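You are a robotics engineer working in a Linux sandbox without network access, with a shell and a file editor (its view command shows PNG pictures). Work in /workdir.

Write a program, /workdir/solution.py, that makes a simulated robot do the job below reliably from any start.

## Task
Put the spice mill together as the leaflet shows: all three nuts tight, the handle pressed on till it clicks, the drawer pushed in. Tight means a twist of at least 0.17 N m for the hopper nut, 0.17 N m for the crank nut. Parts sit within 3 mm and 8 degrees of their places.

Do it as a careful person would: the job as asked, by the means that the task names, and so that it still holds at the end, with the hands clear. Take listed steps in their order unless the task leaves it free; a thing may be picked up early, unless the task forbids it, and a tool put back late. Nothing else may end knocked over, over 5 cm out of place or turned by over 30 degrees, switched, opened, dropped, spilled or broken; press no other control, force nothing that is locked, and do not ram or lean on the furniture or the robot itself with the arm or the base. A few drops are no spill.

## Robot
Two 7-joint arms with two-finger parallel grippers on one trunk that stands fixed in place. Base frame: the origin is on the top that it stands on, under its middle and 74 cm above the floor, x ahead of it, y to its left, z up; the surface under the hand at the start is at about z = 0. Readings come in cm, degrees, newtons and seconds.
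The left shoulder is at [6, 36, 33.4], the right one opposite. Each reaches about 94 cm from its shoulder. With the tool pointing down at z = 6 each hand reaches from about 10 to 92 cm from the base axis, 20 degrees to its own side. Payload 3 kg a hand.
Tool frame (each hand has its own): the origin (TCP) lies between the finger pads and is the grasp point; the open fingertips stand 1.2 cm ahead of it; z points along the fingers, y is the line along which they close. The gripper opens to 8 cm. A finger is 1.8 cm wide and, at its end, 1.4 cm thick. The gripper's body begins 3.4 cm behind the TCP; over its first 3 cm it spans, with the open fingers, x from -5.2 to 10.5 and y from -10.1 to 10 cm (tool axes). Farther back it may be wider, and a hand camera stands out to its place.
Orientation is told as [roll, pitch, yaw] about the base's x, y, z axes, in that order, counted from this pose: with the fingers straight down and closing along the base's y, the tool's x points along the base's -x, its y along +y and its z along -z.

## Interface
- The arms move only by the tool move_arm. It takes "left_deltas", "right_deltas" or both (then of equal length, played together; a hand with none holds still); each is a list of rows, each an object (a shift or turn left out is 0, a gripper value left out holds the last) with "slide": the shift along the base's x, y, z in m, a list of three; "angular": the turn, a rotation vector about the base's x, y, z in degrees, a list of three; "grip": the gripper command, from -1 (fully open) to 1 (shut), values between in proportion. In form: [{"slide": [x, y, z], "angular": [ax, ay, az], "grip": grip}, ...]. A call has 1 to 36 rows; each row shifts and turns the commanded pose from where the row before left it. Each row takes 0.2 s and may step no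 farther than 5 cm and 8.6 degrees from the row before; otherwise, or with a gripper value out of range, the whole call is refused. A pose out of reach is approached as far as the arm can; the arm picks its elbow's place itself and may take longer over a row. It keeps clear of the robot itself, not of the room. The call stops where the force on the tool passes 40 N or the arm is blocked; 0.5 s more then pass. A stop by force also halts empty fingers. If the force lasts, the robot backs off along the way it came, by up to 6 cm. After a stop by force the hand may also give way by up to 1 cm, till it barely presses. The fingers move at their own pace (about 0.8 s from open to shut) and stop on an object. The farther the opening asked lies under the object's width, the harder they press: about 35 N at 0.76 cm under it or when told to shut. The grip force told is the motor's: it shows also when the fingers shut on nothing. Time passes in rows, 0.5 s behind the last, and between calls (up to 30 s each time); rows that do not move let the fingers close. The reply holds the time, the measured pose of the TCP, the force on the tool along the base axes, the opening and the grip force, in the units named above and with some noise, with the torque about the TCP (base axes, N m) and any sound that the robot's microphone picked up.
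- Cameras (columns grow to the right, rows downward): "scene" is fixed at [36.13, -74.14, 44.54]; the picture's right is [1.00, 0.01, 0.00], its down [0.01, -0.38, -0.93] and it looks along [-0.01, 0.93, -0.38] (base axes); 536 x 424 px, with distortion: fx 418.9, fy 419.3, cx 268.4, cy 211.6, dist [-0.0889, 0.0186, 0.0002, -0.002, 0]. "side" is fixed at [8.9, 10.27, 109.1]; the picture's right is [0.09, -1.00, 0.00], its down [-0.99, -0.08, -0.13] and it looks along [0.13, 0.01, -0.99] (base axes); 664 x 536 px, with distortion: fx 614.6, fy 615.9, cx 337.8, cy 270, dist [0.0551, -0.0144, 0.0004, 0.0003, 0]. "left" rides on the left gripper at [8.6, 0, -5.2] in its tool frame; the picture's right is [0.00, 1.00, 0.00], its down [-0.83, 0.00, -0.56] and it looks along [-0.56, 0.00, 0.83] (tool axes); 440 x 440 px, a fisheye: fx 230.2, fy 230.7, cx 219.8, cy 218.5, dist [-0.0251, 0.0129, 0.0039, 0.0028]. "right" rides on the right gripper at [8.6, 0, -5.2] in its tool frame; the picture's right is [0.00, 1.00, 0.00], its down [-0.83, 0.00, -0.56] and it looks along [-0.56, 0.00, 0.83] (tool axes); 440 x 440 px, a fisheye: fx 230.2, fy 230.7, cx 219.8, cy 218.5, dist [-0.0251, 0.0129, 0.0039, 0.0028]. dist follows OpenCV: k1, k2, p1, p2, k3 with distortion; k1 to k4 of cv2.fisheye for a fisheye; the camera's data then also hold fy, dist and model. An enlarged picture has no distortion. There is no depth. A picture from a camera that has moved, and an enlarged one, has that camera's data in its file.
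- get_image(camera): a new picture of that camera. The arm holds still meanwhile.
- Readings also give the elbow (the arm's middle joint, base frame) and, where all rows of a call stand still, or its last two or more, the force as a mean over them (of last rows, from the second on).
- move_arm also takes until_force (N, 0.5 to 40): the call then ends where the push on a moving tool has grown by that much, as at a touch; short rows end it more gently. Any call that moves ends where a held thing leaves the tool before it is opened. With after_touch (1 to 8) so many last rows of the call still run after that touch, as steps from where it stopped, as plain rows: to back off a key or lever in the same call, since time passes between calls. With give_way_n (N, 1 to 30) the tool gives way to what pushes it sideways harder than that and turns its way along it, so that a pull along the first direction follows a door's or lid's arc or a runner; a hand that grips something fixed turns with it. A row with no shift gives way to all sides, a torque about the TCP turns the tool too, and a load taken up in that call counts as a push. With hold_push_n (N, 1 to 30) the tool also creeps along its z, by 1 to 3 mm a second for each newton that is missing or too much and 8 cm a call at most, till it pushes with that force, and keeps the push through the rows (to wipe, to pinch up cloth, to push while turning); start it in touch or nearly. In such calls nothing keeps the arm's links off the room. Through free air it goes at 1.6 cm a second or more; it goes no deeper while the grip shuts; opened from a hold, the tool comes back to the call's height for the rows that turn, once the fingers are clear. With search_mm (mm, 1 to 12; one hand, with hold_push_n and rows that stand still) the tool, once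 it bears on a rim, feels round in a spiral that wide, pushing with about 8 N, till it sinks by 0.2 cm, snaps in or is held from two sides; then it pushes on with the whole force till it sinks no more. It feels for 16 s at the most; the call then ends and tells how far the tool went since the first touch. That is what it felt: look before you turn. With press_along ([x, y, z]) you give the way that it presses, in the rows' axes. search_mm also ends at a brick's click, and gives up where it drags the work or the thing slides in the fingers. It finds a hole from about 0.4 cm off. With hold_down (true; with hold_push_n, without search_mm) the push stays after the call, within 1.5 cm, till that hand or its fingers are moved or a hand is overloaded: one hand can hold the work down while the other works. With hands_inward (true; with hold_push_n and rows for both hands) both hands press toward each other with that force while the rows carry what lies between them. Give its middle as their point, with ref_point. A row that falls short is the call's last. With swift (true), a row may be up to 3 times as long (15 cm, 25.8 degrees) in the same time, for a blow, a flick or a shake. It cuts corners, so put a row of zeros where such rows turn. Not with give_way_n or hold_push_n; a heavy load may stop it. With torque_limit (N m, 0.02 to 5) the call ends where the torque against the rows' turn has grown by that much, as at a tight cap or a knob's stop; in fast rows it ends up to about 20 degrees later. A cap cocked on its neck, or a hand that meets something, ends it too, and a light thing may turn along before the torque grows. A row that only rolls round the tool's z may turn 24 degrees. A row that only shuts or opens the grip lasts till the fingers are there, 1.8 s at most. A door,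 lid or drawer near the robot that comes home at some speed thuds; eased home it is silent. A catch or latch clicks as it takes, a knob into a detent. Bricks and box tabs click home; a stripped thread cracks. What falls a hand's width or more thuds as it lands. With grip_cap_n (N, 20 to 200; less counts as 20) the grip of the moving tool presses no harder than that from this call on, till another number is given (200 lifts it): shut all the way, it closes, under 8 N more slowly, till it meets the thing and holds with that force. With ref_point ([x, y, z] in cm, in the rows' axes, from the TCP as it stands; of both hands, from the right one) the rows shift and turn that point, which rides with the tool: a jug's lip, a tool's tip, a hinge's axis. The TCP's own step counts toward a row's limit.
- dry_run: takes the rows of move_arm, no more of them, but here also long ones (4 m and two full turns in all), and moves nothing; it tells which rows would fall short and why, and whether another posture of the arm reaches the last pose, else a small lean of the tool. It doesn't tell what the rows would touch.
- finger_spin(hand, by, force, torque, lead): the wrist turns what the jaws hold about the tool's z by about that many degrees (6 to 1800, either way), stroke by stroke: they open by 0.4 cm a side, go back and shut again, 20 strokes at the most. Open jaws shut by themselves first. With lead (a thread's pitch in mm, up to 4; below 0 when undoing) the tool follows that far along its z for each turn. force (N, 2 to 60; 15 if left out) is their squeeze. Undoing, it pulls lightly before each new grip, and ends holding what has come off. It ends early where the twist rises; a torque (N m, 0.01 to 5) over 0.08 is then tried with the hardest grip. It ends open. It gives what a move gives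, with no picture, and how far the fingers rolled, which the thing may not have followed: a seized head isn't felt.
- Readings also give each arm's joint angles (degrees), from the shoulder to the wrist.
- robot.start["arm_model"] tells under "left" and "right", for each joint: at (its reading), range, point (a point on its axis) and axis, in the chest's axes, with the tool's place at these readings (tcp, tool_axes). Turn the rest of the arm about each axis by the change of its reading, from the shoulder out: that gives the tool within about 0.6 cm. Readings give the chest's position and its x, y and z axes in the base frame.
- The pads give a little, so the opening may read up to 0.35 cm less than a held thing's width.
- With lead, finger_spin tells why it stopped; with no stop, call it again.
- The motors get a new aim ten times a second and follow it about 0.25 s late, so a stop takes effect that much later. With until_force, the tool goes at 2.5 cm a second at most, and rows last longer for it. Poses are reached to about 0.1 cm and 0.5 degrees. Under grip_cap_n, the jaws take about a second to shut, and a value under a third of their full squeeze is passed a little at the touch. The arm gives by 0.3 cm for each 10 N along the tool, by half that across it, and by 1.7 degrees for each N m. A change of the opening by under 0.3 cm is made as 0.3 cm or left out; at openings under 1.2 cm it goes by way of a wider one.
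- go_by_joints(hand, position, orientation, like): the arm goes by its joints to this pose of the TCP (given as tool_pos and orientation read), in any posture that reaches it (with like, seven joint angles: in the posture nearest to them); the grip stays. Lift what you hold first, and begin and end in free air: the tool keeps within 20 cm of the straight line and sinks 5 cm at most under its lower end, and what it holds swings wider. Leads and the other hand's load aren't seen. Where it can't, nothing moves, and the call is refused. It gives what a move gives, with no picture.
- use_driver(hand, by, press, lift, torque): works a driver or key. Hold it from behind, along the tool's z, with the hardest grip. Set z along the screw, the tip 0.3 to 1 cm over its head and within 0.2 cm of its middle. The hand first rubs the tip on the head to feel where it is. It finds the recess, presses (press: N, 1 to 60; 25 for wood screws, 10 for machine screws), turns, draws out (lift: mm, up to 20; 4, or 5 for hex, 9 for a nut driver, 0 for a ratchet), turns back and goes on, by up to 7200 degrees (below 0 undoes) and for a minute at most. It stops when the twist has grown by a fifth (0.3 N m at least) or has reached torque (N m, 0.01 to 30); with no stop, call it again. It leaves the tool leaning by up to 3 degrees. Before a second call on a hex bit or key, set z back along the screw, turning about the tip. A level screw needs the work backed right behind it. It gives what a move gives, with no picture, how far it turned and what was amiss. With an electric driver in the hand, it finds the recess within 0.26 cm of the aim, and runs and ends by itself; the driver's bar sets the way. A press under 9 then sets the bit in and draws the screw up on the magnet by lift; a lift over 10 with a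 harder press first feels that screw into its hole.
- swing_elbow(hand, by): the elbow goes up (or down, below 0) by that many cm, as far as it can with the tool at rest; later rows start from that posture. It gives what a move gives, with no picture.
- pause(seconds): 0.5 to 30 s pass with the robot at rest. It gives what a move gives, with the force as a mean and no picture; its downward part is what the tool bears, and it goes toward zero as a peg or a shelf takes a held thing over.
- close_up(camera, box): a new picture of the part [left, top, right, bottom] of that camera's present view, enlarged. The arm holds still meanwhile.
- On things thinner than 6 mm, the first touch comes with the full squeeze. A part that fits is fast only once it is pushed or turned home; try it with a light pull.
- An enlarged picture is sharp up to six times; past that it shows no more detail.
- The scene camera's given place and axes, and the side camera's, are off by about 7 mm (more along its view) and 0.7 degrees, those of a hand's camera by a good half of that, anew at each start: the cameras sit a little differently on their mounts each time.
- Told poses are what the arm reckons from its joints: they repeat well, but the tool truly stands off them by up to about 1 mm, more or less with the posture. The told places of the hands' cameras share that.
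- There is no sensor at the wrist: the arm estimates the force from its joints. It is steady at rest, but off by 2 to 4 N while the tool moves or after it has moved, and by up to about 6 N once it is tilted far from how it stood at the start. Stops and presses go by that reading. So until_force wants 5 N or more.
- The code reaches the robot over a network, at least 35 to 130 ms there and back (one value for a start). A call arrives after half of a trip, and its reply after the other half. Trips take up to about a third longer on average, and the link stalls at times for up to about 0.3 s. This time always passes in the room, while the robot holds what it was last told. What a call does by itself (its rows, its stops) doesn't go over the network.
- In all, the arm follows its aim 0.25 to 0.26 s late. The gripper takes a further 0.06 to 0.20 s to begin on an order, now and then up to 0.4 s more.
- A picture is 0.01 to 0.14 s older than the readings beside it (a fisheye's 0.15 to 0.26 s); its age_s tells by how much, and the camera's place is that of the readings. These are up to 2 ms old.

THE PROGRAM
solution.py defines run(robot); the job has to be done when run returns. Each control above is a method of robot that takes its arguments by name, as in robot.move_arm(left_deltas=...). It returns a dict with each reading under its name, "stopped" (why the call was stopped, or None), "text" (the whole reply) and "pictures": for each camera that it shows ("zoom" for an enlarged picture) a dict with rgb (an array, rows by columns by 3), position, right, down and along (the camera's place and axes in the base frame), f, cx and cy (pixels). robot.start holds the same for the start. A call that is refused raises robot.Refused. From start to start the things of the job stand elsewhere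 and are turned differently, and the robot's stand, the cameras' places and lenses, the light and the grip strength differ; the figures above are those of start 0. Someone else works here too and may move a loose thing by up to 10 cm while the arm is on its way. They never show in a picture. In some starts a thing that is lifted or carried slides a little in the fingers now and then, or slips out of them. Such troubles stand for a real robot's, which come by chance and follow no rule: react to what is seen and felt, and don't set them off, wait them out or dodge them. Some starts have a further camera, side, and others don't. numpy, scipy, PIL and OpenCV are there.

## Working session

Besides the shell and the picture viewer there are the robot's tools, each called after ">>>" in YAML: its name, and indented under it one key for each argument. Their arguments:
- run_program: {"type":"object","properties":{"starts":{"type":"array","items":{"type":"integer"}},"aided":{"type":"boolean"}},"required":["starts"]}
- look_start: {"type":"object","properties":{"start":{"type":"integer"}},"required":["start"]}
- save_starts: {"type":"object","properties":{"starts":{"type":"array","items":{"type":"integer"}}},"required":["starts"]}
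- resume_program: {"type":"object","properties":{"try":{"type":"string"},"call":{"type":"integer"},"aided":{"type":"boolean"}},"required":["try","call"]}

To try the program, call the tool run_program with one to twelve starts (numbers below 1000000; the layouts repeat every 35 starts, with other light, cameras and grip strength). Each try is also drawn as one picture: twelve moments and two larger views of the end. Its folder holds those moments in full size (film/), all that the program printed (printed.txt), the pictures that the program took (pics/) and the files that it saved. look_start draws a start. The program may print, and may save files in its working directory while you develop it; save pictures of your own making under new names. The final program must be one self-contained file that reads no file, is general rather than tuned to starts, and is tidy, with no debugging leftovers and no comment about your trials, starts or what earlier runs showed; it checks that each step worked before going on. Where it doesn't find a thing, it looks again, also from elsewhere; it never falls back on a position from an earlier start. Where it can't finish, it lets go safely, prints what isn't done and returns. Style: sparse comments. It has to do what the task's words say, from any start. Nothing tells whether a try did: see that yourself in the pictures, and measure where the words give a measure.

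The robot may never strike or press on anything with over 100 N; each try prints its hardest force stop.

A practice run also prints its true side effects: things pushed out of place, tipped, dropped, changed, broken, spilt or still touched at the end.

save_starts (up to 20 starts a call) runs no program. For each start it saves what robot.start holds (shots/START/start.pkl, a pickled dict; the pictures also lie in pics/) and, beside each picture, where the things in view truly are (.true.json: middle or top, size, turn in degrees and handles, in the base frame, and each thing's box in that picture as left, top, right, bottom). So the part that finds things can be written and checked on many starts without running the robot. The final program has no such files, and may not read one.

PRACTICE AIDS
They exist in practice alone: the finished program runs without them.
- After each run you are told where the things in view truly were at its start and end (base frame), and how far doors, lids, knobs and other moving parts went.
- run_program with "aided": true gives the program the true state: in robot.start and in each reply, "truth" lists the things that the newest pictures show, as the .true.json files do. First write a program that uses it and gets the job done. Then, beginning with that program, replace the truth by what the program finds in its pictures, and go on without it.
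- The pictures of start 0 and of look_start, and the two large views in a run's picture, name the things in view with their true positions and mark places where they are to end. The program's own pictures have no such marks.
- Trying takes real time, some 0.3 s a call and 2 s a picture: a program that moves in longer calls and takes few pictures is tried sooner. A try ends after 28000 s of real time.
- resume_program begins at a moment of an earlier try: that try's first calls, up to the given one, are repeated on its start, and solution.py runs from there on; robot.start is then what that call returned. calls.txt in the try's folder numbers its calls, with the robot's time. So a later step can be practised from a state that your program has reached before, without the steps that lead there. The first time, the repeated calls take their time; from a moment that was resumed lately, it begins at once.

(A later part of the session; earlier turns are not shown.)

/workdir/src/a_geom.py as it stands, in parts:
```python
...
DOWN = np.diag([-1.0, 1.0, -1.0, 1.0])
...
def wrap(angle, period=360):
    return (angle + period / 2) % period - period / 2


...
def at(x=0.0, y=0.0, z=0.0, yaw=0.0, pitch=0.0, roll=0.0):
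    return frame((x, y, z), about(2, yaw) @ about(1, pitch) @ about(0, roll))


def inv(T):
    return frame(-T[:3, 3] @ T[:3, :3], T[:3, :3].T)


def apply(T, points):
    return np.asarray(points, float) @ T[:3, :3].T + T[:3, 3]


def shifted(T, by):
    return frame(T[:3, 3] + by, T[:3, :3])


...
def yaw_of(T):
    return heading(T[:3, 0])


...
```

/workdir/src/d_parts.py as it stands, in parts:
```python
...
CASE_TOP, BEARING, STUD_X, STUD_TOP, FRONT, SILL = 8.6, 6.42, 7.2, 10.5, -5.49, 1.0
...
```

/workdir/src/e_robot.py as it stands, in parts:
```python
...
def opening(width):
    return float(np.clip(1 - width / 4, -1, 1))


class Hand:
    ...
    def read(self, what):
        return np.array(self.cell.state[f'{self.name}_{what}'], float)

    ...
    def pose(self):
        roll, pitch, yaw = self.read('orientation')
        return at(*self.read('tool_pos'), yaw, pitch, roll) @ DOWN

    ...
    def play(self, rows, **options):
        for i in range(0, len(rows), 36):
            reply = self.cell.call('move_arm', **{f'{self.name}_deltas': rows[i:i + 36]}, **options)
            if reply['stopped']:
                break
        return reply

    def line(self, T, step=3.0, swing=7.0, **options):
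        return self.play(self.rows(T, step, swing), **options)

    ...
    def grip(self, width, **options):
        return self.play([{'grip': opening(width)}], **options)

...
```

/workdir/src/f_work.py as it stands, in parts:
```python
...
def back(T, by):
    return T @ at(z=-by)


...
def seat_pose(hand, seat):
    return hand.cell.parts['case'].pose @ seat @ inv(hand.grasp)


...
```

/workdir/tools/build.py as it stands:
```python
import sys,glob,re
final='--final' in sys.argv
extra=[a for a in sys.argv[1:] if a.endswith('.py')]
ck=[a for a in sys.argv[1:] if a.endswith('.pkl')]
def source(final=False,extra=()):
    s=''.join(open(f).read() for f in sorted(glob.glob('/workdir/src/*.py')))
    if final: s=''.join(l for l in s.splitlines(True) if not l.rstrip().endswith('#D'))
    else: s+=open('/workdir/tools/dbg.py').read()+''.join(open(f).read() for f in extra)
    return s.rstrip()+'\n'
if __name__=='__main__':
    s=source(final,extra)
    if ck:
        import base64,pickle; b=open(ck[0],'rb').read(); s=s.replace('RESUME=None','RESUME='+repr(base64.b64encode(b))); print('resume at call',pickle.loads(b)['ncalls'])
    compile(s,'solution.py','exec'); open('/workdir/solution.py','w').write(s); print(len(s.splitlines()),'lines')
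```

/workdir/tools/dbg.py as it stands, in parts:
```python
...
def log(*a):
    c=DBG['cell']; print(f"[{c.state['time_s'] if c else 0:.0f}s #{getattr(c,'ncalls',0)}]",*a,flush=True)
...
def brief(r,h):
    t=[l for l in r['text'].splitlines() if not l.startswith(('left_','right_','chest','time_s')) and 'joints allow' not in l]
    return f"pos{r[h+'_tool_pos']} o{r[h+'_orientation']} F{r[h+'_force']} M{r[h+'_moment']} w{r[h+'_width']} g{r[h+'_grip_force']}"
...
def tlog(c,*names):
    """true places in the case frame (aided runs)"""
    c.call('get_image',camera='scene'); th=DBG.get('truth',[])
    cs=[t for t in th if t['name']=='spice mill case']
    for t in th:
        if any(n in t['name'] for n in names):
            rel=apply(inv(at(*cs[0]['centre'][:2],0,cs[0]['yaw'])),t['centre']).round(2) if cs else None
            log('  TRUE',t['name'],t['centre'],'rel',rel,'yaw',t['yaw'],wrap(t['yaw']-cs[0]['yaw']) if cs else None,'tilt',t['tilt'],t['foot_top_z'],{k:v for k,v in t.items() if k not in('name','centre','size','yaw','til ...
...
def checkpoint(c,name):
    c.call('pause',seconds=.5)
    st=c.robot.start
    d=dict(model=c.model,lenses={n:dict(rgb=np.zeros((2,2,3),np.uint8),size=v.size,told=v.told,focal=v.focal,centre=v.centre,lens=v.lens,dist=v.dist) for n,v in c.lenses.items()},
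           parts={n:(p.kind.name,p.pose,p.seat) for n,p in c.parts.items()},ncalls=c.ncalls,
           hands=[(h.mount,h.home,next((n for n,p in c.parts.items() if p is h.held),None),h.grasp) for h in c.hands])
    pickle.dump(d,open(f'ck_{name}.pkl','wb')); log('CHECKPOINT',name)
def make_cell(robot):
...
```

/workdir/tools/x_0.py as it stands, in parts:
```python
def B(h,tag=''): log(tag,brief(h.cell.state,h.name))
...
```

```bash
cd /workdir; grep -v "hopper nut \[22.7" runs/014_start18/printed.txt | cut -c1-400 | head -24
```

```text
[158s #147] move_arm says ["stopped in row 8 (right hand): the force on the tool changed by as much as was asked; the commanded pose now lies on the row's line, as far along as the tool got"]
[158s #147] lowered pos[38.71, -9.68, 11.94] o[-0.5, 0.2, 84.4] F[-0.6, -2.0, 1.1] M[0.14, -0.03, -0.17] w2.38 g35.3
[161s #148] move_arm says ['the right tool went since the first touch: [-0.03, -0.07, -0.64]', 'stopped in row 5 (right hand): it sank and bears again, or is held from two sides; the commanded pose is now the measured one']
[161s #148] searched pos[38.68, -9.77, 11.25] o[-0.5, 0.6, 84.3] F[-0.6, -1.2, 1.0] M[0.21, -0.18, -0.17] w2.36 g35.3
[161s #148] left to go [-0.03 -0.14  0.81]
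[161s #149] inspect hopper nut 0.87 change [0.04 0.01 0.03] ypr[ 0.2 -0.4 -0.2]
[161s #150]   TRUE hopper nut [38.7, -9.8, 10.4] rel [ 7.23  0.06 10.4 ] yaw 127.0 -137.0 tilt 0 [9.7, 11.0] {}
[166s #151] finger_spin says ['fingers rolled: 20.0', 'strokes: 1']
[166s #151] 20 -42.5 -22.8 5.200000000000017 pos[38.68, -9.76, 11.24] o[-0.5, 0.5, 64.3] F[0.6, -1.0, 2.6] M[0.17, 0.01, -0.14] w3.78 g0.0
[166s #152]   TRUE hopper nut [38.7, -9.8, 10.3] rel [ 7.23  0.06 10.3 ] yaw 107.0 -157.0 tilt 0 [9.7, 11.0] {}
[174s #154] finger_spin says ['fingers rolled: 40.0', 'strokes: 1']
[174s #154] 40 -42.9 -3.5 6.400000000000006 pos[38.67, -9.77, 11.22] o[-0.6, 0.2, 44.6] F[0.6, -1.6, 2.9] M[0.11, 0.02, -0.11] w3.82 g0.1
[174s #155]   TRUE hopper nut [38.7, -9.8, 10.3] rel [ 7.23  0.06 10.3 ] yaw 67.0 163.0 tilt 0 [9.7, 11.0] {}
[182s #157] finger_spin says ['fingers rolled: 60.0', 'strokes: 1']
[182s #157] 60 -43.4 16.2 6.699999999999989 pos[38.68, -9.9, 11.23] o[-0.5, -0.2, 24.5] F[0.2, -5.4, 3.1] M[0.27, -0.03, -0.12] w3.72 g0.1
[182s #158]   TRUE hopper nut [38.7, -9.8, 10.3] rel [ 7.23  0.06 10.3 ] yaw 8.0 104.0 tilt 0 [9.7, 11.0] {}
[203s #160] finger_spin says ['fingers rolled: 63.0', 'strokes: 2', 'stopped: the grip shut on nothing']
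[203s #160] 120 -43.4 59.4 20.30000000000001 pos[36.96, -9.76, 11.71] o[2.6, -4.6, -12.3] F[-0.8, -0.3, 2.5] M[0.02, -0.07, -0.1] w0.0 g26.9
[203s #161]   TRUE hopper nut [39.4, -10.2, 10.3] rel [ 7.21 -0.02 10.3 ] yaw -43.0 50.0 tilt 0 [9.7, 11.0] {}
[207s #163] finger_spin says ['fingers rolled: 0.0', 'strokes: 0', 'stopped: the jaws are shut, and hold nothing']
[207s #163] 360 -38.4 -37.3 2.0999999999999943 pos[36.79, -9.74, 11.68] o[-4.8, -2.0, 84.9] F[-0.4, -0.8, -0.2] M[0.03, -0.03, -0.03] w0.0 g27.3
[207s #164]   TRUE hopper nut [39.4, -10.2, 10.3] rel [ 7.21 -0.02 10.3 ] yaw -126.0 -33.0 tilt 0 [9.6, 10.9] {}
[209s #166] CHECKPOINT spin1
[211s #167] finger_spin says ['fingers rolled: 0.0', 'strokes: 0', 'stopped: the jaws are shut, and hold nothing']
```

```bash
cd /workdir; cat >> tools/x_0.py <<'E'
def roll(h,a,step=20):
    n=int(abs(a)/step)+1; return [{'angular':list(h.pose[:3,2]*a/n)}]*n
E
cat > tools/x_2.py <<'E'
def run(robot):
    c=make_cell(robot); L,R=c.hands; P=c.parts; h=R
    seat=at(STUD_X,0,9.07)@at(yaw=yaw_of(inv(P['case'].pose)@h.pose@h.grasp))
    h.line(shifted(seat_pose(h,seat),.5*Z),.1,until_force=5); B(h,'lowered')
    r=h.play([{'slide':[0,0,0]}]*5,hold_push_n=8,search_mm=3); B(h,'searched')
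    h.play(roll(h,45)); B(h,'turned'); done=45
    mid=at(*apply(P['case'].pose,(STUD_X,0,0))[:2],0,yaw_of(P['case'].pose)+180)
    for i in range(40):
        z=9.72-done/3600+1.45
        h.play([{'grip':opening(3.3)}]+roll(h,-90)); h.line(mid@at(z=z,yaw=45)@DOWN)
        h.play([{'grip':1}]); m0=h.read('moment')[2]; y0=yaw_of(h.pose)
        r=h.play(roll(h,90,15),torque_limit=.2); d=wrap(y0-yaw_of(h.pose)); done+=d; log(i,round(done),'m0',m0,brief(r,'right'))
        if i%4==0: tlog(c,'hopper nut')
        if r['stopped']: break
    tlog(c,'hopper nut','case'); checkpoint(c,'snug')
    h.play([{'grip':opening(3.3)}]); B(h,'open'); h.line(mid@at(z=z,yaw=45)@DOWN);  B(h,'back'); h.grip(0); B(h,'shut')
    for i in range(25):
        h.play(roll(h,3)+[{'slide':[0,0,0]}]*2); B(h,'step')
        if i%3==2: tlog(c,'hopper nut')
    h.grip(3.3); h.line(back(h.pose,7))
E
python3 tools/build.py tools/x_0.py tools/x_2.py runs/013_start18/ck_nutover.pkl
```

```text
resume at call 146
1119 lines
```

>>> resume_program:
  try: "013_start18"
  call: 146
  aided: true

```text
start 18: the program ran to its end; ended at 229 s after 60 calls; force stops 0; side effects: none; picture: runs/015_start18/film.png
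truly, at the start (base frame, cm): spice mill case middle [39.4, -2.6, 5.3], turned -96.0 degrees; burr spindle middle [36.2, 16.2, 6.2], turned -88.0 degrees; burr ring middle [47.6, 14.1, 1.2], turned 113.0 degrees; mill hopper middle [19.0, 20.9, 2.3], turned 60.0 degrees; spindle collar middle [44.1, 26.8, 0.6], turned 174.0 degrees; mill crank middle [28.8, -35.9, 1.2], turned 15.0 degrees; mill drawer middle [43.9, -23.3, 1.9], turned 21.0 degrees; hopper nut middle [32.8, -19.4, 0.7], turned 101.0 degrees; hopper nut middle [22.7, -27.3, 0.7], turned 83.0 degrees; crank nut middle [18.0, -42.0, 1.0], turned 37.0 degrees; crank handle middle [24.0, -21.3, 1.3], turned 124.0 degrees; mill leaflet middle [63.5, 0.1, 13.3], turned -93.0 degrees; spindle holder middle [36.2, 16.2, 0.9], turned -88.0 degrees
truly, at the end (base frame, cm): spice mill case middle [39.4, -2.6, 5.3], turned -96.0 degrees; burr spindle middle [39.4, -2.6, 10.8], turned -98.0 degrees; mill hopper middle [39.5, -2.6, 10.9], turned 84.0 degrees; spindle collar middle [44.1, 26.8, 0.6], turned 174.0 degrees; mill crank middle [28.8, -35.9, 1.2], turned 15.0 degrees; mill drawer middle [43.9, -23.3, 1.9], turned 21.0 degrees; hopper nut middle [38.7, -9.8, 10.2], turned 57.0 degrees; hopper nut middle [22.7, -27.3, 0.7], turned 83.0 degrees; crank nut middle [18.0, -42.0, 1.0], turned 37.0 degrees; crank handle middle [24.0, -21.3, 1.3], turned 124.0 degrees; mill leaflet middle [63.5, 0.1, 13.3], turned -93.0 degrees; spindle holder middle [36.1, 16.2, 0.9], turned -88.0 degrees
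6 10.2 ] yaw 96.0 -168.0 tilt 0 [9.6, 10.9] {}
[209s #187]   TRUE hopper nut [22.7, -27.3, 0.7] rel [ 26.31 -14.03   0.7 ] yaw 83.0 179.0 tilt 0 [0.0, 1.3] {}
[210s #188] step pos[38.68, -9.72, 10.99] o[0.0, 0.0, 90.2] F[0.4, 0.4, -2.2] M[0.09, 0.03, -0.06] w2.41 g35.0
[212s #189] step pos[38.68, -9.72, 10.99] o[0.0, 0.0, 87.1] F[0.8, 0.0, -1.3] M[0.12, -0.02, -0.03] w2.41 g34.6
[213s #190] step pos[38.69, -9.72, 10.98] o[0.0, 0.0, 84.3] F[1.3, -0.1, -1.3] M[0.13, -0.02, -0.07] w2.41 g35.2
[213s #191]   TRUE hopper nut [38.7, -9.8, 10.2] rel [ 7.23  0.06 10.2 ] yaw 87.0 -177.0 tilt 0 [9.6, 10.9] {}
[213s #191]   TRUE hopper nut [22.7, -27.3, 0.7] rel [ 26.31 -14.03   0.7 ] yaw 83.0 179.0 tilt 0 [0.0, 1.3] {}
[214s #192] step pos[38.69, -9.72, 10.98] o[0.0, 0.0, 81.3] F[1.3, -1.0, -2.0] M[0.1, -0.12, 0.03] w2.41 g35.0
[215s #193] step pos[38.69, -9.72, 10.98] o[0.0, 0.0, 78.2] F[1.0, -0.6, -1.8] M[0.11, -0.09, 0.07] w2.41 g35.0
[216s #194] step pos[38.69, -9.72, 10.98] o[0.0, 0.0, 75.3] F[1.2, -0.6, -1.4] M[0.09, 0.01, -0.02] w2.41 g35.0
[216s #195]   TRUE hopper nut [38.7, -9.8, 10.2] rel [ 7.23  0.06 10.2 ] yaw 78.0 174.0 tilt 0 [9.6, 10.9] {}
[216s #195]   TRUE hopper nut [22.7, -27.3, 0.7] rel [ 26.31 -14.03   0.7 ] yaw 83.0 179.0 tilt 0 [0.0, 1.3] {}
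[218s #196] step pos[38.69, -9.72, 10.98] o[0.0, 0.0, 72.3] F[1.3, -1.2, -0.9] M[0.18, 0.07, -0.05] w2.41 g35.3
[219s #197] step pos[38.7, -9.73, 10.98] o[0.0, 0.0, 69.0] F[1.6, -0.8, -1.4] M[0.22, 0.06, -0.07] w2.41 g35.2
[220s #198] step pos[38.7, -9.73, 10.98] o[0.0, 0.0, 66.3] F[1.8, -0.9, -1.2] M[0.23, 0.09, -0.08] w2.41 g35.4
[220s #199]   TRUE hopper nut [38.7, -9.8, 10.2] rel [ 7.23  0.06 10.2 ] yaw 69.0 165.0 tilt 0 [9.6, 10.9] {}
[220s #199]   TRUE hopper nut [22.7, -27.3, 0.7] rel [ 26.31 -14.03   0.7 ] yaw 83.0 179.0 tilt 0 [0.0, 1.3] {}
[222s #200] step pos[38.7, -9.73, 10.98] o[0.0, 0.0, 63.3] F[1.3, -0.5, -1.2] M[0.21, -0.03, -0.05] w2.41 g35.0
[223s #201] step pos[38.7, -9.73, 10.98] o[0.0, 0.0, 60.3] F[1.3, -0.7, -1.0] M[0.12, 0.03, -0.08] w2.41 g35.0
[224s #202] step pos[38.7, -9.73, 10.98] o[0.0, 0.0, 57.1] F[1.1, -0.5, -1.5] M[0.19, 0.08, -0.12] w2.41 g34.6
[224s #203]   TRUE hopper nut [38.7, -9.8, 10.2] rel [ 7.23  0.06 10.2 ] yaw 59.0 155.0 tilt 0 [9.6, 10.9] {}
[224s #203]   TRUE hopper nut [22.7, -27.3, 0.7] rel [ 26.31 -14.03   0.7 ] yaw 83.0 179.0 tilt 0 [0.0, 1.3] {}
[225s #204] step pos[38.71, -9.73, 10.98] o[0.0, 0.0, 54.4] F[1.1, -0.6, -1.5] M[0.16, -0.09, -0.14] w2.41 g35.8
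```

```bash
cd /workdir; grep -v "hopper nut \[22.7" runs/015_start18/printed.txt | cut -c1-200 | head -66
```

```text
[158s #147] move_arm says ["stopped in row 8 (right hand): the force on the tool changed by as much as was asked; the commanded pose now lies on the row's line, as far along as the tool got"]
[158s #147] lowered pos[38.71, -9.68, 11.94] o[-0.5, 0.2, 84.4] F[-0.6, -2.0, 1.1] M[0.14, -0.03, -0.17] w2.38 g35.3
[161s #148] move_arm says ['the right tool went since the first touch: [-0.03, -0.07, -0.64]', 'stopped in row 5 (right hand): it sank and bears again, or is held from two sides; the commanded pose is
[161s #148] searched pos[38.68, -9.77, 11.25] o[-0.5, 0.6, 84.3] F[-0.6, -1.2, 1.0] M[0.21, -0.18, -0.17] w2.36 g35.3
[162s #149] turned pos[38.67, -9.76, 11.24] o[-0.6, 0.2, 39.8] F[1.3, 0.1, 2.5] M[0.09, 0.02, -0.16] w2.36 g35.3
[168s #153] 0 135 m0 -0.08 pos[38.77, -9.7, 11.19] o[0.0, 0.2, 38.6] F[3.7, -2.6, 1.7] M[0.12, -0.2, -0.13] w2.36 g35.3
[168s #154]   TRUE hopper nut [38.7, -9.8, 10.3] rel [ 7.23  0.06 10.3 ] yaw -7.0 89.0 tilt 0 [9.7, 11.0] {}
[176s #158] 1 225 m0 -0.19 pos[38.76, -9.7, 11.11] o[0.2, 0.0, 38.7] F[6.5, -2.5, 0.9] M[0.12, 0.13, -0.03] w2.36 g34.9
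[182s #162] 2 316 m0 -0.06 pos[38.75, -9.72, 11.02] o[0.2, -0.1, 38.6] F[3.2, 1.6, 0.4] M[-0.05, 0.02, -0.07] w2.36 g35.1
[188s #166] move_arm says ['stopped in row 4 (right hand): the torque grew by the amount asked; the commanded pose is now the measured one']
[188s #166] 3 357 m0 -0.16 pos[38.68, -9.61, 11.01] o[0.1, 0.0, 87.0] F[-2.2, -1.0, 1.5] M[0.13, -0.32, -0.12] w2.36 g35.0
[188s #167]   TRUE spice mill case [39.4, -2.6, 5.3] rel [0.  0.  5.3] yaw -96.0 0.0 tilt 0 [0.0, 10.5] {}
[188s #167]   TRUE hopper nut [38.7, -9.8, 10.3] rel [ 7.23  0.06 10.3 ] yaw 131.0 -133.0 tilt 0 [9.6, 10.9] {}
[189s #168] CHECKPOINT snug
[190s #169] open pos[38.68, -9.61, 11.0] o[0.1, 0.0, 87.0] F[-1.8, -0.7, 1.7] M[0.13, -0.31, -0.14] w3.36 g0.2
[192s #170] back pos[38.7, -9.66, 11.05] o[0.1, 0.1, 129.3] F[0.2, -0.6, 2.9] M[0.03, -0.12, -0.08] w3.36 g0.1
[193s #171] shut pos[38.66, -9.73, 10.99] o[0.2, 0.1, 129.2] F[-1.5, -1.6, 3.4] M[0.0, -0.06, -0.1] w2.41 g35.0
[195s #172] step pos[38.66, -9.73, 10.99] o[0.3, 0.1, 126.1] F[1.9, 0.9, -0.3] M[-0.03, -0.06, -0.01] w2.41 g35.2
[196s #173] step pos[38.66, -9.73, 10.99] o[0.0, 0.1, 123.2] F[1.3, 0.1, -1.0] M[0.01, -0.12, 0.03] w2.41 g34.5
[198s #174] step pos[38.66, -9.73, 10.99] o[0.0, 0.1, 120.3] F[1.5, 0.0, -1.8] M[0.1, 0.0, 0.03] w2.41 g34.6
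[198s #175]   TRUE hopper nut [38.7, -9.8, 10.3] rel [ 7.23  0.06 10.3 ] yaw 123.0 -141.0 tilt 0 [9.6, 10.9] {}
[199s #176] step pos[38.66, -9.73, 10.99] o[0.0, 0.1, 117.2] F[0.8, -0.6, -1.8] M[0.17, -0.06, -0.08] w2.41 g34.8
[200s #177] step pos[38.66, -9.73, 10.99] o[0.0, 0.0, 114.0] F[0.4, 0.0, -1.6] M[0.15, -0.05, -0.01] w2.41 g35.0
[201s #178] step pos[38.67, -9.73, 10.99] o[0.0, 0.0, 111.2] F[0.6, 0.3, -1.5] M[0.11, -0.13, -0.15] w2.41 g35.3
[201s #179]   TRUE hopper nut [38.7, -9.8, 10.3] rel [ 7.23  0.06 10.3 ] yaw 113.0 -151.0 tilt 0 [9.6, 10.9] {}
[203s #180] step pos[38.67, -9.72, 10.99] o[0.0, 0.0, 108.3] F[0.7, 0.2, -1.2] M[0.04, -0.16, -0.24] w2.41 g34.9
[204s #181] step pos[38.67, -9.72, 10.99] o[0.0, 0.0, 105.2] F[1.0, -0.6, -1.9] M[0.16, -0.07, -0.08] w2.41 g35.1
[205s #182] step pos[38.67, -9.72, 10.99] o[0.0, 0.0, 102.1] F[-0.2, -0.7, -1.4] M[0.21, -0.17, -0.02] w2.41 g34.2
[205s #183]   TRUE hopper nut [38.7, -9.8, 10.2] rel [ 7.23  0.06 10.2 ] yaw 104.0 -160.0 tilt 0 [9.6, 10.9] {}
[206s #184] step pos[38.67, -9.72, 10.99] o[0.0, 0.0, 99.2] F[0.2, -0.4, -2.0] M[0.2, -0.19, 0.01] w2.41 g35.2
[208s #185] step pos[38.68, -9.72, 10.99] o[0.0, 0.0, 96.1] F[-0.6, -0.1, -2.8] M[0.16, -0.16, -0.1] w2.41 g35.3
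[209s #186] step pos[38.68, -9.72, 10.99] o[0.0, 0.0, 93.2] F[-0.9, 0.3, -2.7] M[0.09, -0.2, -0.1] w2.41 g34.9
[209s #187]   TRUE hopper nut [38.7, -9.8, 10.2] rel [ 7.23  0.06 10.2 ] yaw 96.0 -168.0 tilt 0 [9.6, 10.9] {}
[210s #188] step pos[38.68, -9.72, 10.99] o[0.0, 0.0, 90.2] F[0.4, 0.4, -2.2] M[0.09, 0.03, -0.06] w2.41 g35.0
[212s #189] step pos[38.68, -9.72, 10.99] o[0.0, 0.0, 87.1] F[0.8, 0.0, -1.3] M[0.12, -0.02, -0.03] w2.41 g34.6
[213s #190] step pos[38.69, -9.72, 10.98] o[0.0, 0.0, 84.3] F[1.3, -0.1, -1.3] M[0.13, -0.02, -0.07] w2.41 g35.2
[213s #191]   TRUE hopper nut [38.7, -9.8, 10.2] rel [ 7.23  0.06 10.2 ] yaw 87.0 -177.0 tilt 0 [9.6, 10.9] {}
[214s #192] step pos[38.69, -9.72, 10.98] o[0.0, 0.0, 81.3] F[1.3, -1.0, -2.0] M[0.1, -0.12, 0.03] w2.41 g35.0
[215s #193] step pos[38.69, -9.72, 10.98] o[0.0, 0.0, 78.2] F[1.0, -0.6, -1.8] M[0.11, -0.09, 0.07] w2.41 g35.0
[216s #194] step pos[38.69, -9.72, 10.98] o[0.0, 0.0, 75.3] F[1.2, -0.6, -1.4] M[0.09, 0.01, -0.02] w2.41 g35.0
[216s #195]   TRUE hopper nut [38.7, -9.8, 10.2] rel [ 7.23  0.06 10.2 ] yaw 78.0 174.0 tilt 0 [9.6, 10.9] {}
[218s #196] step pos[38.69, -9.72, 10.98] o[0.0, 0.0, 72.3] F[1.3, -1.2, -0.9] M[0.18, 0.07, -0.05] w2.41 g35.3
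[219s #197] step pos[38.7, -9.73, 10.98] o[0.0, 0.0, 69.0] F[1.6, -0.8, -1.4] M[0.22, 0.06, -0.07] w2.41 g35.2
[220s #198] step pos[38.7, -9.73, 10.98] o[0.0, 0.0, 66.3] F[1.8, -0.9, -1.2] M[0.23, 0.09, -0.08] w2.41 g35.4
[220s #199]   TRUE hopper nut [38.7, -9.8, 10.2] rel [ 7.23  0.06 10.2 ] yaw 69.0 165.0 tilt 0 [9.6, 10.9] {}
[222s #200] step pos[38.7, -9.73, 10.98] o[0.0, 0.0, 63.3] F[1.3, -0.5, -1.2] M[0.21, -0.03, -0.05] w2.41 g35.0
[223s #201] step pos[38.7, -9.73, 10.98] o[0.0, 0.0, 60.3] F[1.3, -0.7, -1.0] M[0.12, 0.03, -0.08] w2.41 g35.0
[224s #202] step pos[38.7, -9.73, 10.98] o[0.0, 0.0, 57.1] F[1.1, -0.5, -1.5] M[0.19, 0.08, -0.12] w2.41 g34.6
[224s #203]   TRUE hopper nut [38.7, -9.8, 10.2] rel [ 7.23  0.06 10.2 ] yaw 59.0 155.0 tilt 0 [9.6, 10.9] {}
[225s #204] step pos[38.71, -9.73, 10.98] o[0.0, 0.0, 54.4] F[1.1, -0.6, -1.5] M[0.16, -0.09, -0.14] w2.41 g35.8
```

```bash
cd /workdir; cat > tools/x_2.py <<'E'
def run(robot):
    c=make_cell(robot); L,R=c.hands; P=c.parts; h=R; done=357
    mid=at(*apply(P['case'].pose,(STUD_X,0,0))[:2],0,yaw_of(P['case'].pose)+180)
    for i in range(40):
        z=max(9.72-done/3600,9.07)+1.4
        A=mid@at(z=z,yaw=45)@DOWN; d=A[:3,3]-h.pose[:3,3]; a=wrap(yaw_of(h.pose)-yaw_of(A))
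        h.play([{'grip':opening(3.3)}]+roll(h,a)+[{'slide':list(d/100)},{'grip':1}]); m0=h.read('moment')[2]; y0=yaw_of(h.pose)
        r=h.play(roll(h,90,15),torque_limit=.45); d=wrap(y0-yaw_of(h.pose)); done+=d; log(i,round(done),'m0',m0,brief(r,'right'))
        if done>1700: tlog(c,'hopper nut')
        if r['stopped']: break
        if 2000<done<2095: checkpoint(c,'near')
    tlog(c,'hopper nut','case'); checkpoint(c,'snug')
    for i in range(12):
        h.play(roll(h,3)+[{'slide':[0,0,0]}]*8); B(h,'step')
        if i%3==2: tlog(c,'hopper nut')
    h.grip(3.3); h.line(back(h.pose,7))
E
sed -i "s/        if any(n in t\['name'\] for n in names):/        if any(n in t['name'] for n in names) and (t['centre'][2]>3 or DBG.get('low')):/" tools/dbg.py
python3 tools/build.py tools/x_0.py tools/x_2.py runs/015_start18/ck_snug.pkl
```

```text
resume at call 168
1115 lines
```

>>> resume_program:
  try: "015_start18"
  call: 168
  aided: true

```text
start 18: the program ran to its end; ended at 341 s after 70 calls; force stops 0; side effects: none; picture: runs/016_start18/film.png
truly, at the start (base frame, cm): spice mill case middle [39.4, -2.6, 5.3], turned -96.0 degrees; burr spindle middle [36.2, 16.2, 6.2], turned -88.0 degrees; burr ring middle [47.6, 14.1, 1.2], turned 113.0 degrees; mill hopper middle [19.0, 20.9, 2.3], turned 60.0 degrees; spindle collar middle [44.1, 26.8, 0.6], turned 174.0 degrees; mill crank middle [28.8, -35.9, 1.2], turned 15.0 degrees; mill drawer middle [43.9, -23.3, 1.9], turned 21.0 degrees; hopper nut middle [32.8, -19.4, 0.7], turned 101.0 degrees; hopper nut middle [22.7, -27.3, 0.7], turned 83.0 degrees; crank nut middle [18.0, -42.0, 1.0], turned 37.0 degrees; crank handle middle [24.0, -21.3, 1.3], turned 124.0 degrees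; mill leaflet middle [63.5, 0.1, 13.3], turned -93.0 degrees; spindle holder middle [36.2, 16.2, 0.9], turned -88.0 degrees
truly, at the end (base frame, cm): spice mill case middle [39.5, -2.3, 5.3], turned -97.0 degrees; burr spindle middle [39.5, -2.3, 10.8], turned -99.0 degrees; burr ring middle [39.5, -2.3, 8.2], turned 23.0 degrees; mill hopper middle [39.5, -2.3, 10.9], turned 83.0 degrees; spindle collar middle [44.1, 26.8, 0.6], turned 174.0 degrees; mill crank middle [28.8, -35.9, 1.2], turned 15.0 degrees; mill drawer middle [43.9, -23.3, 1.9], turned 21.0 degrees; hopper nut middle [38.6, -9.4, 9.7], turned 100.0 degrees; hopper nut middle [22.7, -27.3, 0.7], turned 83.0 degrees; crank nut middle [18.0, -42.0, 1.0], turned 37.0 degrees; crank handle middle [24.0, -21.3, 1.3], turned 124.0 degrees; mill leaflet middle [63.5, 0.1, 13.3], turned -93.0 degrees; spindle holder middle [36.1, 16.2, 0.9], turned -88.0 degrees
r nut [38.5, -9.8, 9.8] rel [ 7.16 -0.03  9.8 ] yaw 116.0 -147.0 tilt 0 [9.1, 10.4] {}
[307s #217] move_arm says ['stopped in row 7 (right hand): the torque grew by the amount asked; the commanded pose is now the measured one']
[307s #217] 20 2238 m0 -0.11 pos[38.81, -9.44, 10.64] o[-1.3, 0.7, 52.6] F[-0.7, 0.2, 1.6] M[0.24, 0.1, -0.12] w2.38 g35.2
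[307s #218]   TRUE hopper nut [38.5, -9.8, 9.7] rel [ 7.16 -0.03  9.7 ] yaw 101.0 -162.0 tilt 0 [9.1, 10.4] {}
[307s #219]   TRUE spice mill case [39.4, -2.7, 5.3] rel [-0.   0.   5.3] yaw -97.0 0.0 tilt 0 [0.0, 10.5] {}
[307s #219]   TRUE hopper nut [38.5, -9.8, 9.7] rel [ 7.16 -0.03  9.7 ] yaw 101.0 -162.0 tilt 0 [9.1, 10.4] {}
[308s #220] CHECKPOINT snug
[311s #221] step pos[38.82, -9.46, 10.64] o[-1.2, 0.8, 50.0] F[0.2, -2.0, 1.9] M[0.38, 0.23, 0.07] w2.38 g35.0
[313s #222] step pos[38.85, -9.46, 10.63] o[-1.5, 0.7, 47.0] F[3.4, -1.6, 1.3] M[0.28, -0.02, -0.06] w2.4 g35.3
[316s #223] step pos[38.86, -9.47, 10.65] o[-1.3, 0.7, 44.1] F[2.4, -2.6, 1.6] M[0.4, 0.17, 0.18] w2.41 g34.7
[316s #224]   TRUE hopper nut [38.5, -9.8, 9.7] rel [ 7.16 -0.03  9.7 ] yaw 101.0 -162.0 tilt 0 [9.1, 10.4] {}
[318s #225] step pos[38.84, -9.52, 10.66] o[-1.5, 0.5, 41.0] F[-0.1, -2.6, 1.7] M[0.33, 0.15, 0.12] w2.42 g34.6
[321s #226] step pos[38.9, -9.5, 10.66] o[-1.4, 0.5, 37.7] F[3.7, -3.5, 2.0] M[0.45, 0.08, 0.17] w2.41 g35.2
[323s #227] step pos[38.89, -9.52, 10.67] o[-1.6, 0.5, 34.6] F[3.1, -3.9, 1.9] M[0.44, 0.19, -0.05] w2.41 g34.7
[323s #228]   TRUE hopper nut [38.5, -9.8, 9.7] rel [ 7.16 -0.03  9.7 ] yaw 101.0 -162.0 tilt 0 [9.1, 10.4] {}
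[326s #229] step pos[38.88, -9.56, 10.67] o[-1.5, 0.5, 31.7] F[-0.4, -4.5, 2.2] M[0.23, -0.07, -0.11] w2.39 g35.0
[328s #230] step pos[38.87, -9.63, 10.64] o[-1.4, -0.3, 29.0] F[-0.5, -6.0, 1.8] M[0.19, -0.41, -0.01] w2.38 g35.1
[330s #231] step pos[38.77, -9.65, 10.64] o[-1.3, -0.7, 26.7] F[-2.0, -10.0, 2.4] M[0.45, -0.48, 0.48] w2.36 g35.3
[330s #232]   TRUE hopper nut [38.5, -9.8, 9.7] rel [7.14 0.07 9.7 ] yaw 101.0 -162.0 tilt 0 [9.1, 10.4] {}
[333s #233] step pos[38.64, -9.65, 10.64] o[-1.4, -0.9, 24.5] F[-6.4, -9.9, 4.0] M[0.69, -0.6, 0.8] w2.36 g35.0
[335s #234] step pos[38.49, -9.64, 10.63] o[-1.1, -1.3, 21.9] F[-10.4, -9.5, 5.1] M[0.88, -0.77, 1.06] w2.36 g35.1
[338s #235] step pos[38.45, -9.68, 10.67] o[-1.0, -1.2, 19.0] F[-13.5, -11.4, 7.2] M[1.18, -0.9, 1.13] w2.38 g35.2
[338s #236]   TRUE hopper nut [38.4, -9.7, 9.8] rel [7.16 0.1  9.8 ] yaw 99.0 -163.0 tilt 0 [9.1, 10.5] {}
```

```bash
cd /workdir; cat runs/016_start18/printed.txt | cut -c1-170 | head -42
```

```text
[194s #170] 0 447 m0 -0.12 pos[38.76, -9.7, 10.91] o[-0.1, -0.1, 38.8] F[4.0, 0.7, 2.1] M[0.09, -0.16, -0.1] w2.41 g34.6
[199s #172] 1 538 m0 0.04 pos[38.82, -9.65, 11.08] o[-0.2, -0.6, 39.1] F[6.8, -2.4, 2.3] M[0.21, 0.05, -0.02] w2.41 g34.8
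[204s #174] 2 628 m0 -0.09 pos[38.65, -9.67, 11.0] o[-0.5, -0.3, 39.6] F[8.6, -0.3, 1.0] M[-0.05, 0.06, -0.09] w2.42 g34.7
[210s #176] 3 718 m0 -0.17 pos[38.57, -9.74, 10.9] o[-0.5, -0.1, 38.6] F[6.1, -2.2, 1.4] M[0.07, 0.16, -0.1] w2.42 g34.9
[215s #178] 4 808 m0 -0.04 pos[38.58, -9.76, 10.86] o[-0.7, 0.2, 39.2] F[-0.4, -6.2, 1.4] M[0.15, -0.09, -0.08] w2.42 g34.5
[221s #180] 5 898 m0 -0.11 pos[38.64, -9.71, 10.91] o[-0.7, 0.7, 39.2] F[1.8, -7.1, 1.6] M[-0.07, 0.13, -0.04] w2.42 g34.9
[226s #182] 6 988 m0 -0.06 pos[38.75, -9.65, 10.89] o[-0.8, 1.0, 39.2] F[5.0, -6.3, 2.4] M[0.24, 0.23, -0.13] w2.42 g35.5
[232s #184] 7 1078 m0 -0.1 pos[38.78, -9.64, 10.86] o[-0.9, 0.8, 38.9] F[5.4, -5.9, 1.7] M[0.17, 0.07, -0.03] w2.42 g34.7
[238s #186] 8 1168 m0 -0.05 pos[38.69, -9.64, 10.85] o[-0.9, 1.1, 39.1] F[5.9, -6.7, 0.9] M[0.2, -0.19, -0.1] w2.42 g34.8
[243s #188] 9 1258 m0 -0.12 pos[38.66, -9.66, 10.79] o[-0.9, 1.3, 39.1] F[5.5, -5.7, 0.9] M[0.24, 0.0, -0.11] w2.42 g35.2
[248s #190] 10 1349 m0 -0.03 pos[38.67, -9.67, 10.74] o[-0.8, 1.3, 39.1] F[5.5, -3.5, 1.2] M[0.16, -0.06, -0.1] w2.42 g35.1
[254s #192] 11 1439 m0 -0.09 pos[38.65, -9.66, 10.77] o[-0.9, 1.1, 39.0] F[4.9, -6.7, 1.7] M[0.35, 0.07, -0.05] w2.41 g35.6
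[260s #194] 12 1530 m0 -0.05 pos[38.69, -9.67, 10.71] o[-1.0, 1.0, 39.2] F[4.7, -2.4, 2.1] M[0.25, 0.03, -0.02] w2.41 g34.8
[266s #196] 13 1621 m0 -0.22 pos[38.67, -9.67, 10.7] o[-0.9, 0.3, 39.2] F[7.3, -5.1, 0.3] M[0.2, 0.05, -0.1] w2.39 g34.9
[271s #198] 14 1711 m0 -0.03 pos[38.69, -9.69, 10.73] o[-1.0, -0.2, 39.2] F[5.2, -7.1, 1.2] M[0.17, -0.04, -0.22] w2.38 g35.4
[271s #199]   TRUE hopper nut [38.5, -9.8, 9.9] rel [7.14 0.07 9.9 ] yaw -153.0 -56.0 tilt 0 [9.2, 10.5] {}
[277s #201] 15 1801 m0 -0.15 pos[38.65, -9.67, 10.6] o[-1.3, -0.6, 39.4] F[7.7, -4.2, 1.7] M[0.04, 0.17, -0.07] w2.38 g34.8
[277s #202]   TRUE hopper nut [38.5, -9.8, 9.9] rel [7.14 0.07 9.9 ] yaw 115.0 -148.0 tilt 0 [9.2, 10.5] {}
[283s #204] 16 1892 m0 -0.14 pos[38.63, -9.68, 10.64] o[-1.6, -0.2, 39.0] F[4.4, -6.0, 1.2] M[0.15, 0.0, -0.08] w2.38 g35.2
[283s #205]   TRUE hopper nut [38.5, -9.8, 9.8] rel [7.14 0.07 9.8 ] yaw 24.0 121.0 tilt 0 [9.2, 10.5] {}
[288s #207] 17 1982 m0 -0.14 pos[38.59, -9.71, 10.53] o[-1.9, -0.4, 39.5] F[3.2, -7.0, 1.5] M[0.09, -0.01, -0.08] w2.38 g34.5
[288s #208]   TRUE hopper nut [38.5, -9.8, 9.8] rel [7.14 0.07 9.8 ] yaw -65.0 32.0 tilt 0 [9.1, 10.5] {}
[294s #210] 18 2072 m0 -0.05 pos[38.65, -9.7, 10.56] o[-1.9, 0.1, 38.9] F[2.1, -7.3, 2.1] M[0.29, 0.09, -0.2] w2.38 g35.3
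[294s #211]   TRUE hopper nut [38.5, -9.8, 9.8] rel [7.14 0.07 9.8 ] yaw -156.0 -59.0 tilt 0 [9.1, 10.4] {}
[295s #212] CHECKPOINT near
[301s #214] 19 2161 m0 -0.09 pos[38.69, -9.68, 10.51] o[-1.8, 0.2, 39.5] F[1.2, -5.5, 1.0] M[0.05, 0.09, 0.07] w2.38 g35.0
[301s #215]   TRUE hopper nut [38.5, -9.8, 9.8] rel [ 7.16 -0.03  9.8 ] yaw 116.0 -147.0 tilt 0 [9.1, 10.4] {}
[307s #217] move_arm says ['stopped in row 7 (right hand): the torque grew by the amount asked; the commanded pose is now the measured one']
[307s #217] 20 2238 m0 -0.11 pos[38.81, -9.44, 10.64] o[-1.3, 0.7, 52.6] F[-0.7, 0.2, 1.6] M[0.24, 0.1, -0.12] w2.38 g35.2
[307s #218]   TRUE hopper nut [38.5, -9.8, 9.7] rel [ 7.16 -0.03  9.7 ] yaw 101.0 -162.0 tilt 0 [9.1, 10.4] {}
[307s #219]   TRUE spice mill case [39.4, -2.7, 5.3] rel [-0.   0.   5.3] yaw -97.0 0.0 tilt 0 [0.0, 10.5] {}
[307s #219]   TRUE hopper nut [38.5, -9.8, 9.7] rel [ 7.16 -0.03  9.7 ] yaw 101.0 -162.0 tilt 0 [9.1, 10.4] {}
[308s #220] CHECKPOINT snug
[311s #221] step pos[38.82, -9.46, 10.64] o[-1.2, 0.8, 50.0] F[0.2, -2.0, 1.9] M[0.38, 0.23, 0.07] w2.38 g35.0
[313s #222] step pos[38.85, -9.46, 10.63] o[-1.5, 0.7, 47.0] F[3.4, -1.6, 1.3] M[0.28, -0.02, -0.06] w2.4 g35.3
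[316s #223] step pos[38.86, -9.47, 10.65] o[-1.3, 0.7, 44.1] F[2.4, -2.6, 1.6] M[0.4, 0.17, 0.18] w2.41 g34.7
[316s #224]   TRUE hopper nut [38.5, -9.8, 9.7] rel [ 7.16 -0.03  9.7 ] yaw 101.0 -162.0 tilt 0 [9.1, 10.4] {}
[318s #225] step pos[38.84, -9.52, 10.66] o[-1.5, 0.5, 41.0] F[-0.1, -2.6, 1.7] M[0.33, 0.15, 0.12] w2.42 g34.6
[321s #226] step pos[38.9, -9.5, 10.66] o[-1.4, 0.5, 37.7] F[3.7, -3.5, 2.0] M[0.45, 0.08, 0.17] w2.41 g35.2
[323s #227] step pos[38.89, -9.52, 10.67] o[-1.6, 0.5, 34.6] F[3.1, -3.9, 1.9] M[0.44, 0.19, -0.05] w2.41 g34.7
[323s #228]   TRUE hopper nut [38.5, -9.8, 9.7] rel [ 7.16 -0.03  9.7 ] yaw 101.0 -162.0 tilt 0 [9.1, 10.4] {}
[326s #229] step pos[38.88, -9.56, 10.67] o[-1.5, 0.5, 31.7] F[-0.4, -4.5, 2.2] M[0.23, -0.07, -0.11] w2.39 g35.0
```

```bash
cd /workdir; wc -l src/*.py tools/*.py; ls runs | tail -20
```

```text
   88 src/a_geom.py
  228 src/b_arm.py
  274 src/c_eye.py
  134 src/d_parts.py
  147 src/e_robot.py
  137 src/f_work.py
   56 tools/base.py
   14 tools/build.py
   30 tools/bundle.py
   67 tools/dbg.py
  101 tools/dims.py
   31 tools/kin.py
   21 tools/lib.py
   12 tools/m.py
   26 tools/map.py
   10 tools/mont.py
   19 tools/ov_arm.py
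    7 tools/t_a.py
   19 tools/t_cal.py
   19 tools/t_case.py
   12 tools/t_fing.py
   24 tools/x_0.py
   38 tools/x_1.py
   16 tools/x_2.py
   24 tools/x_3.py
   44 tools/x_cal.py
   45 tools/x_explore.py
 1643 total
003_start0
004_start0
005_start0
006_start0
007_start21
007_start28
008_start18
008_start33
008_start6
009_start18
009_start6
010_start18
011_start0
012_start6
013_start18
014_start18
015_start18
016_start18
```

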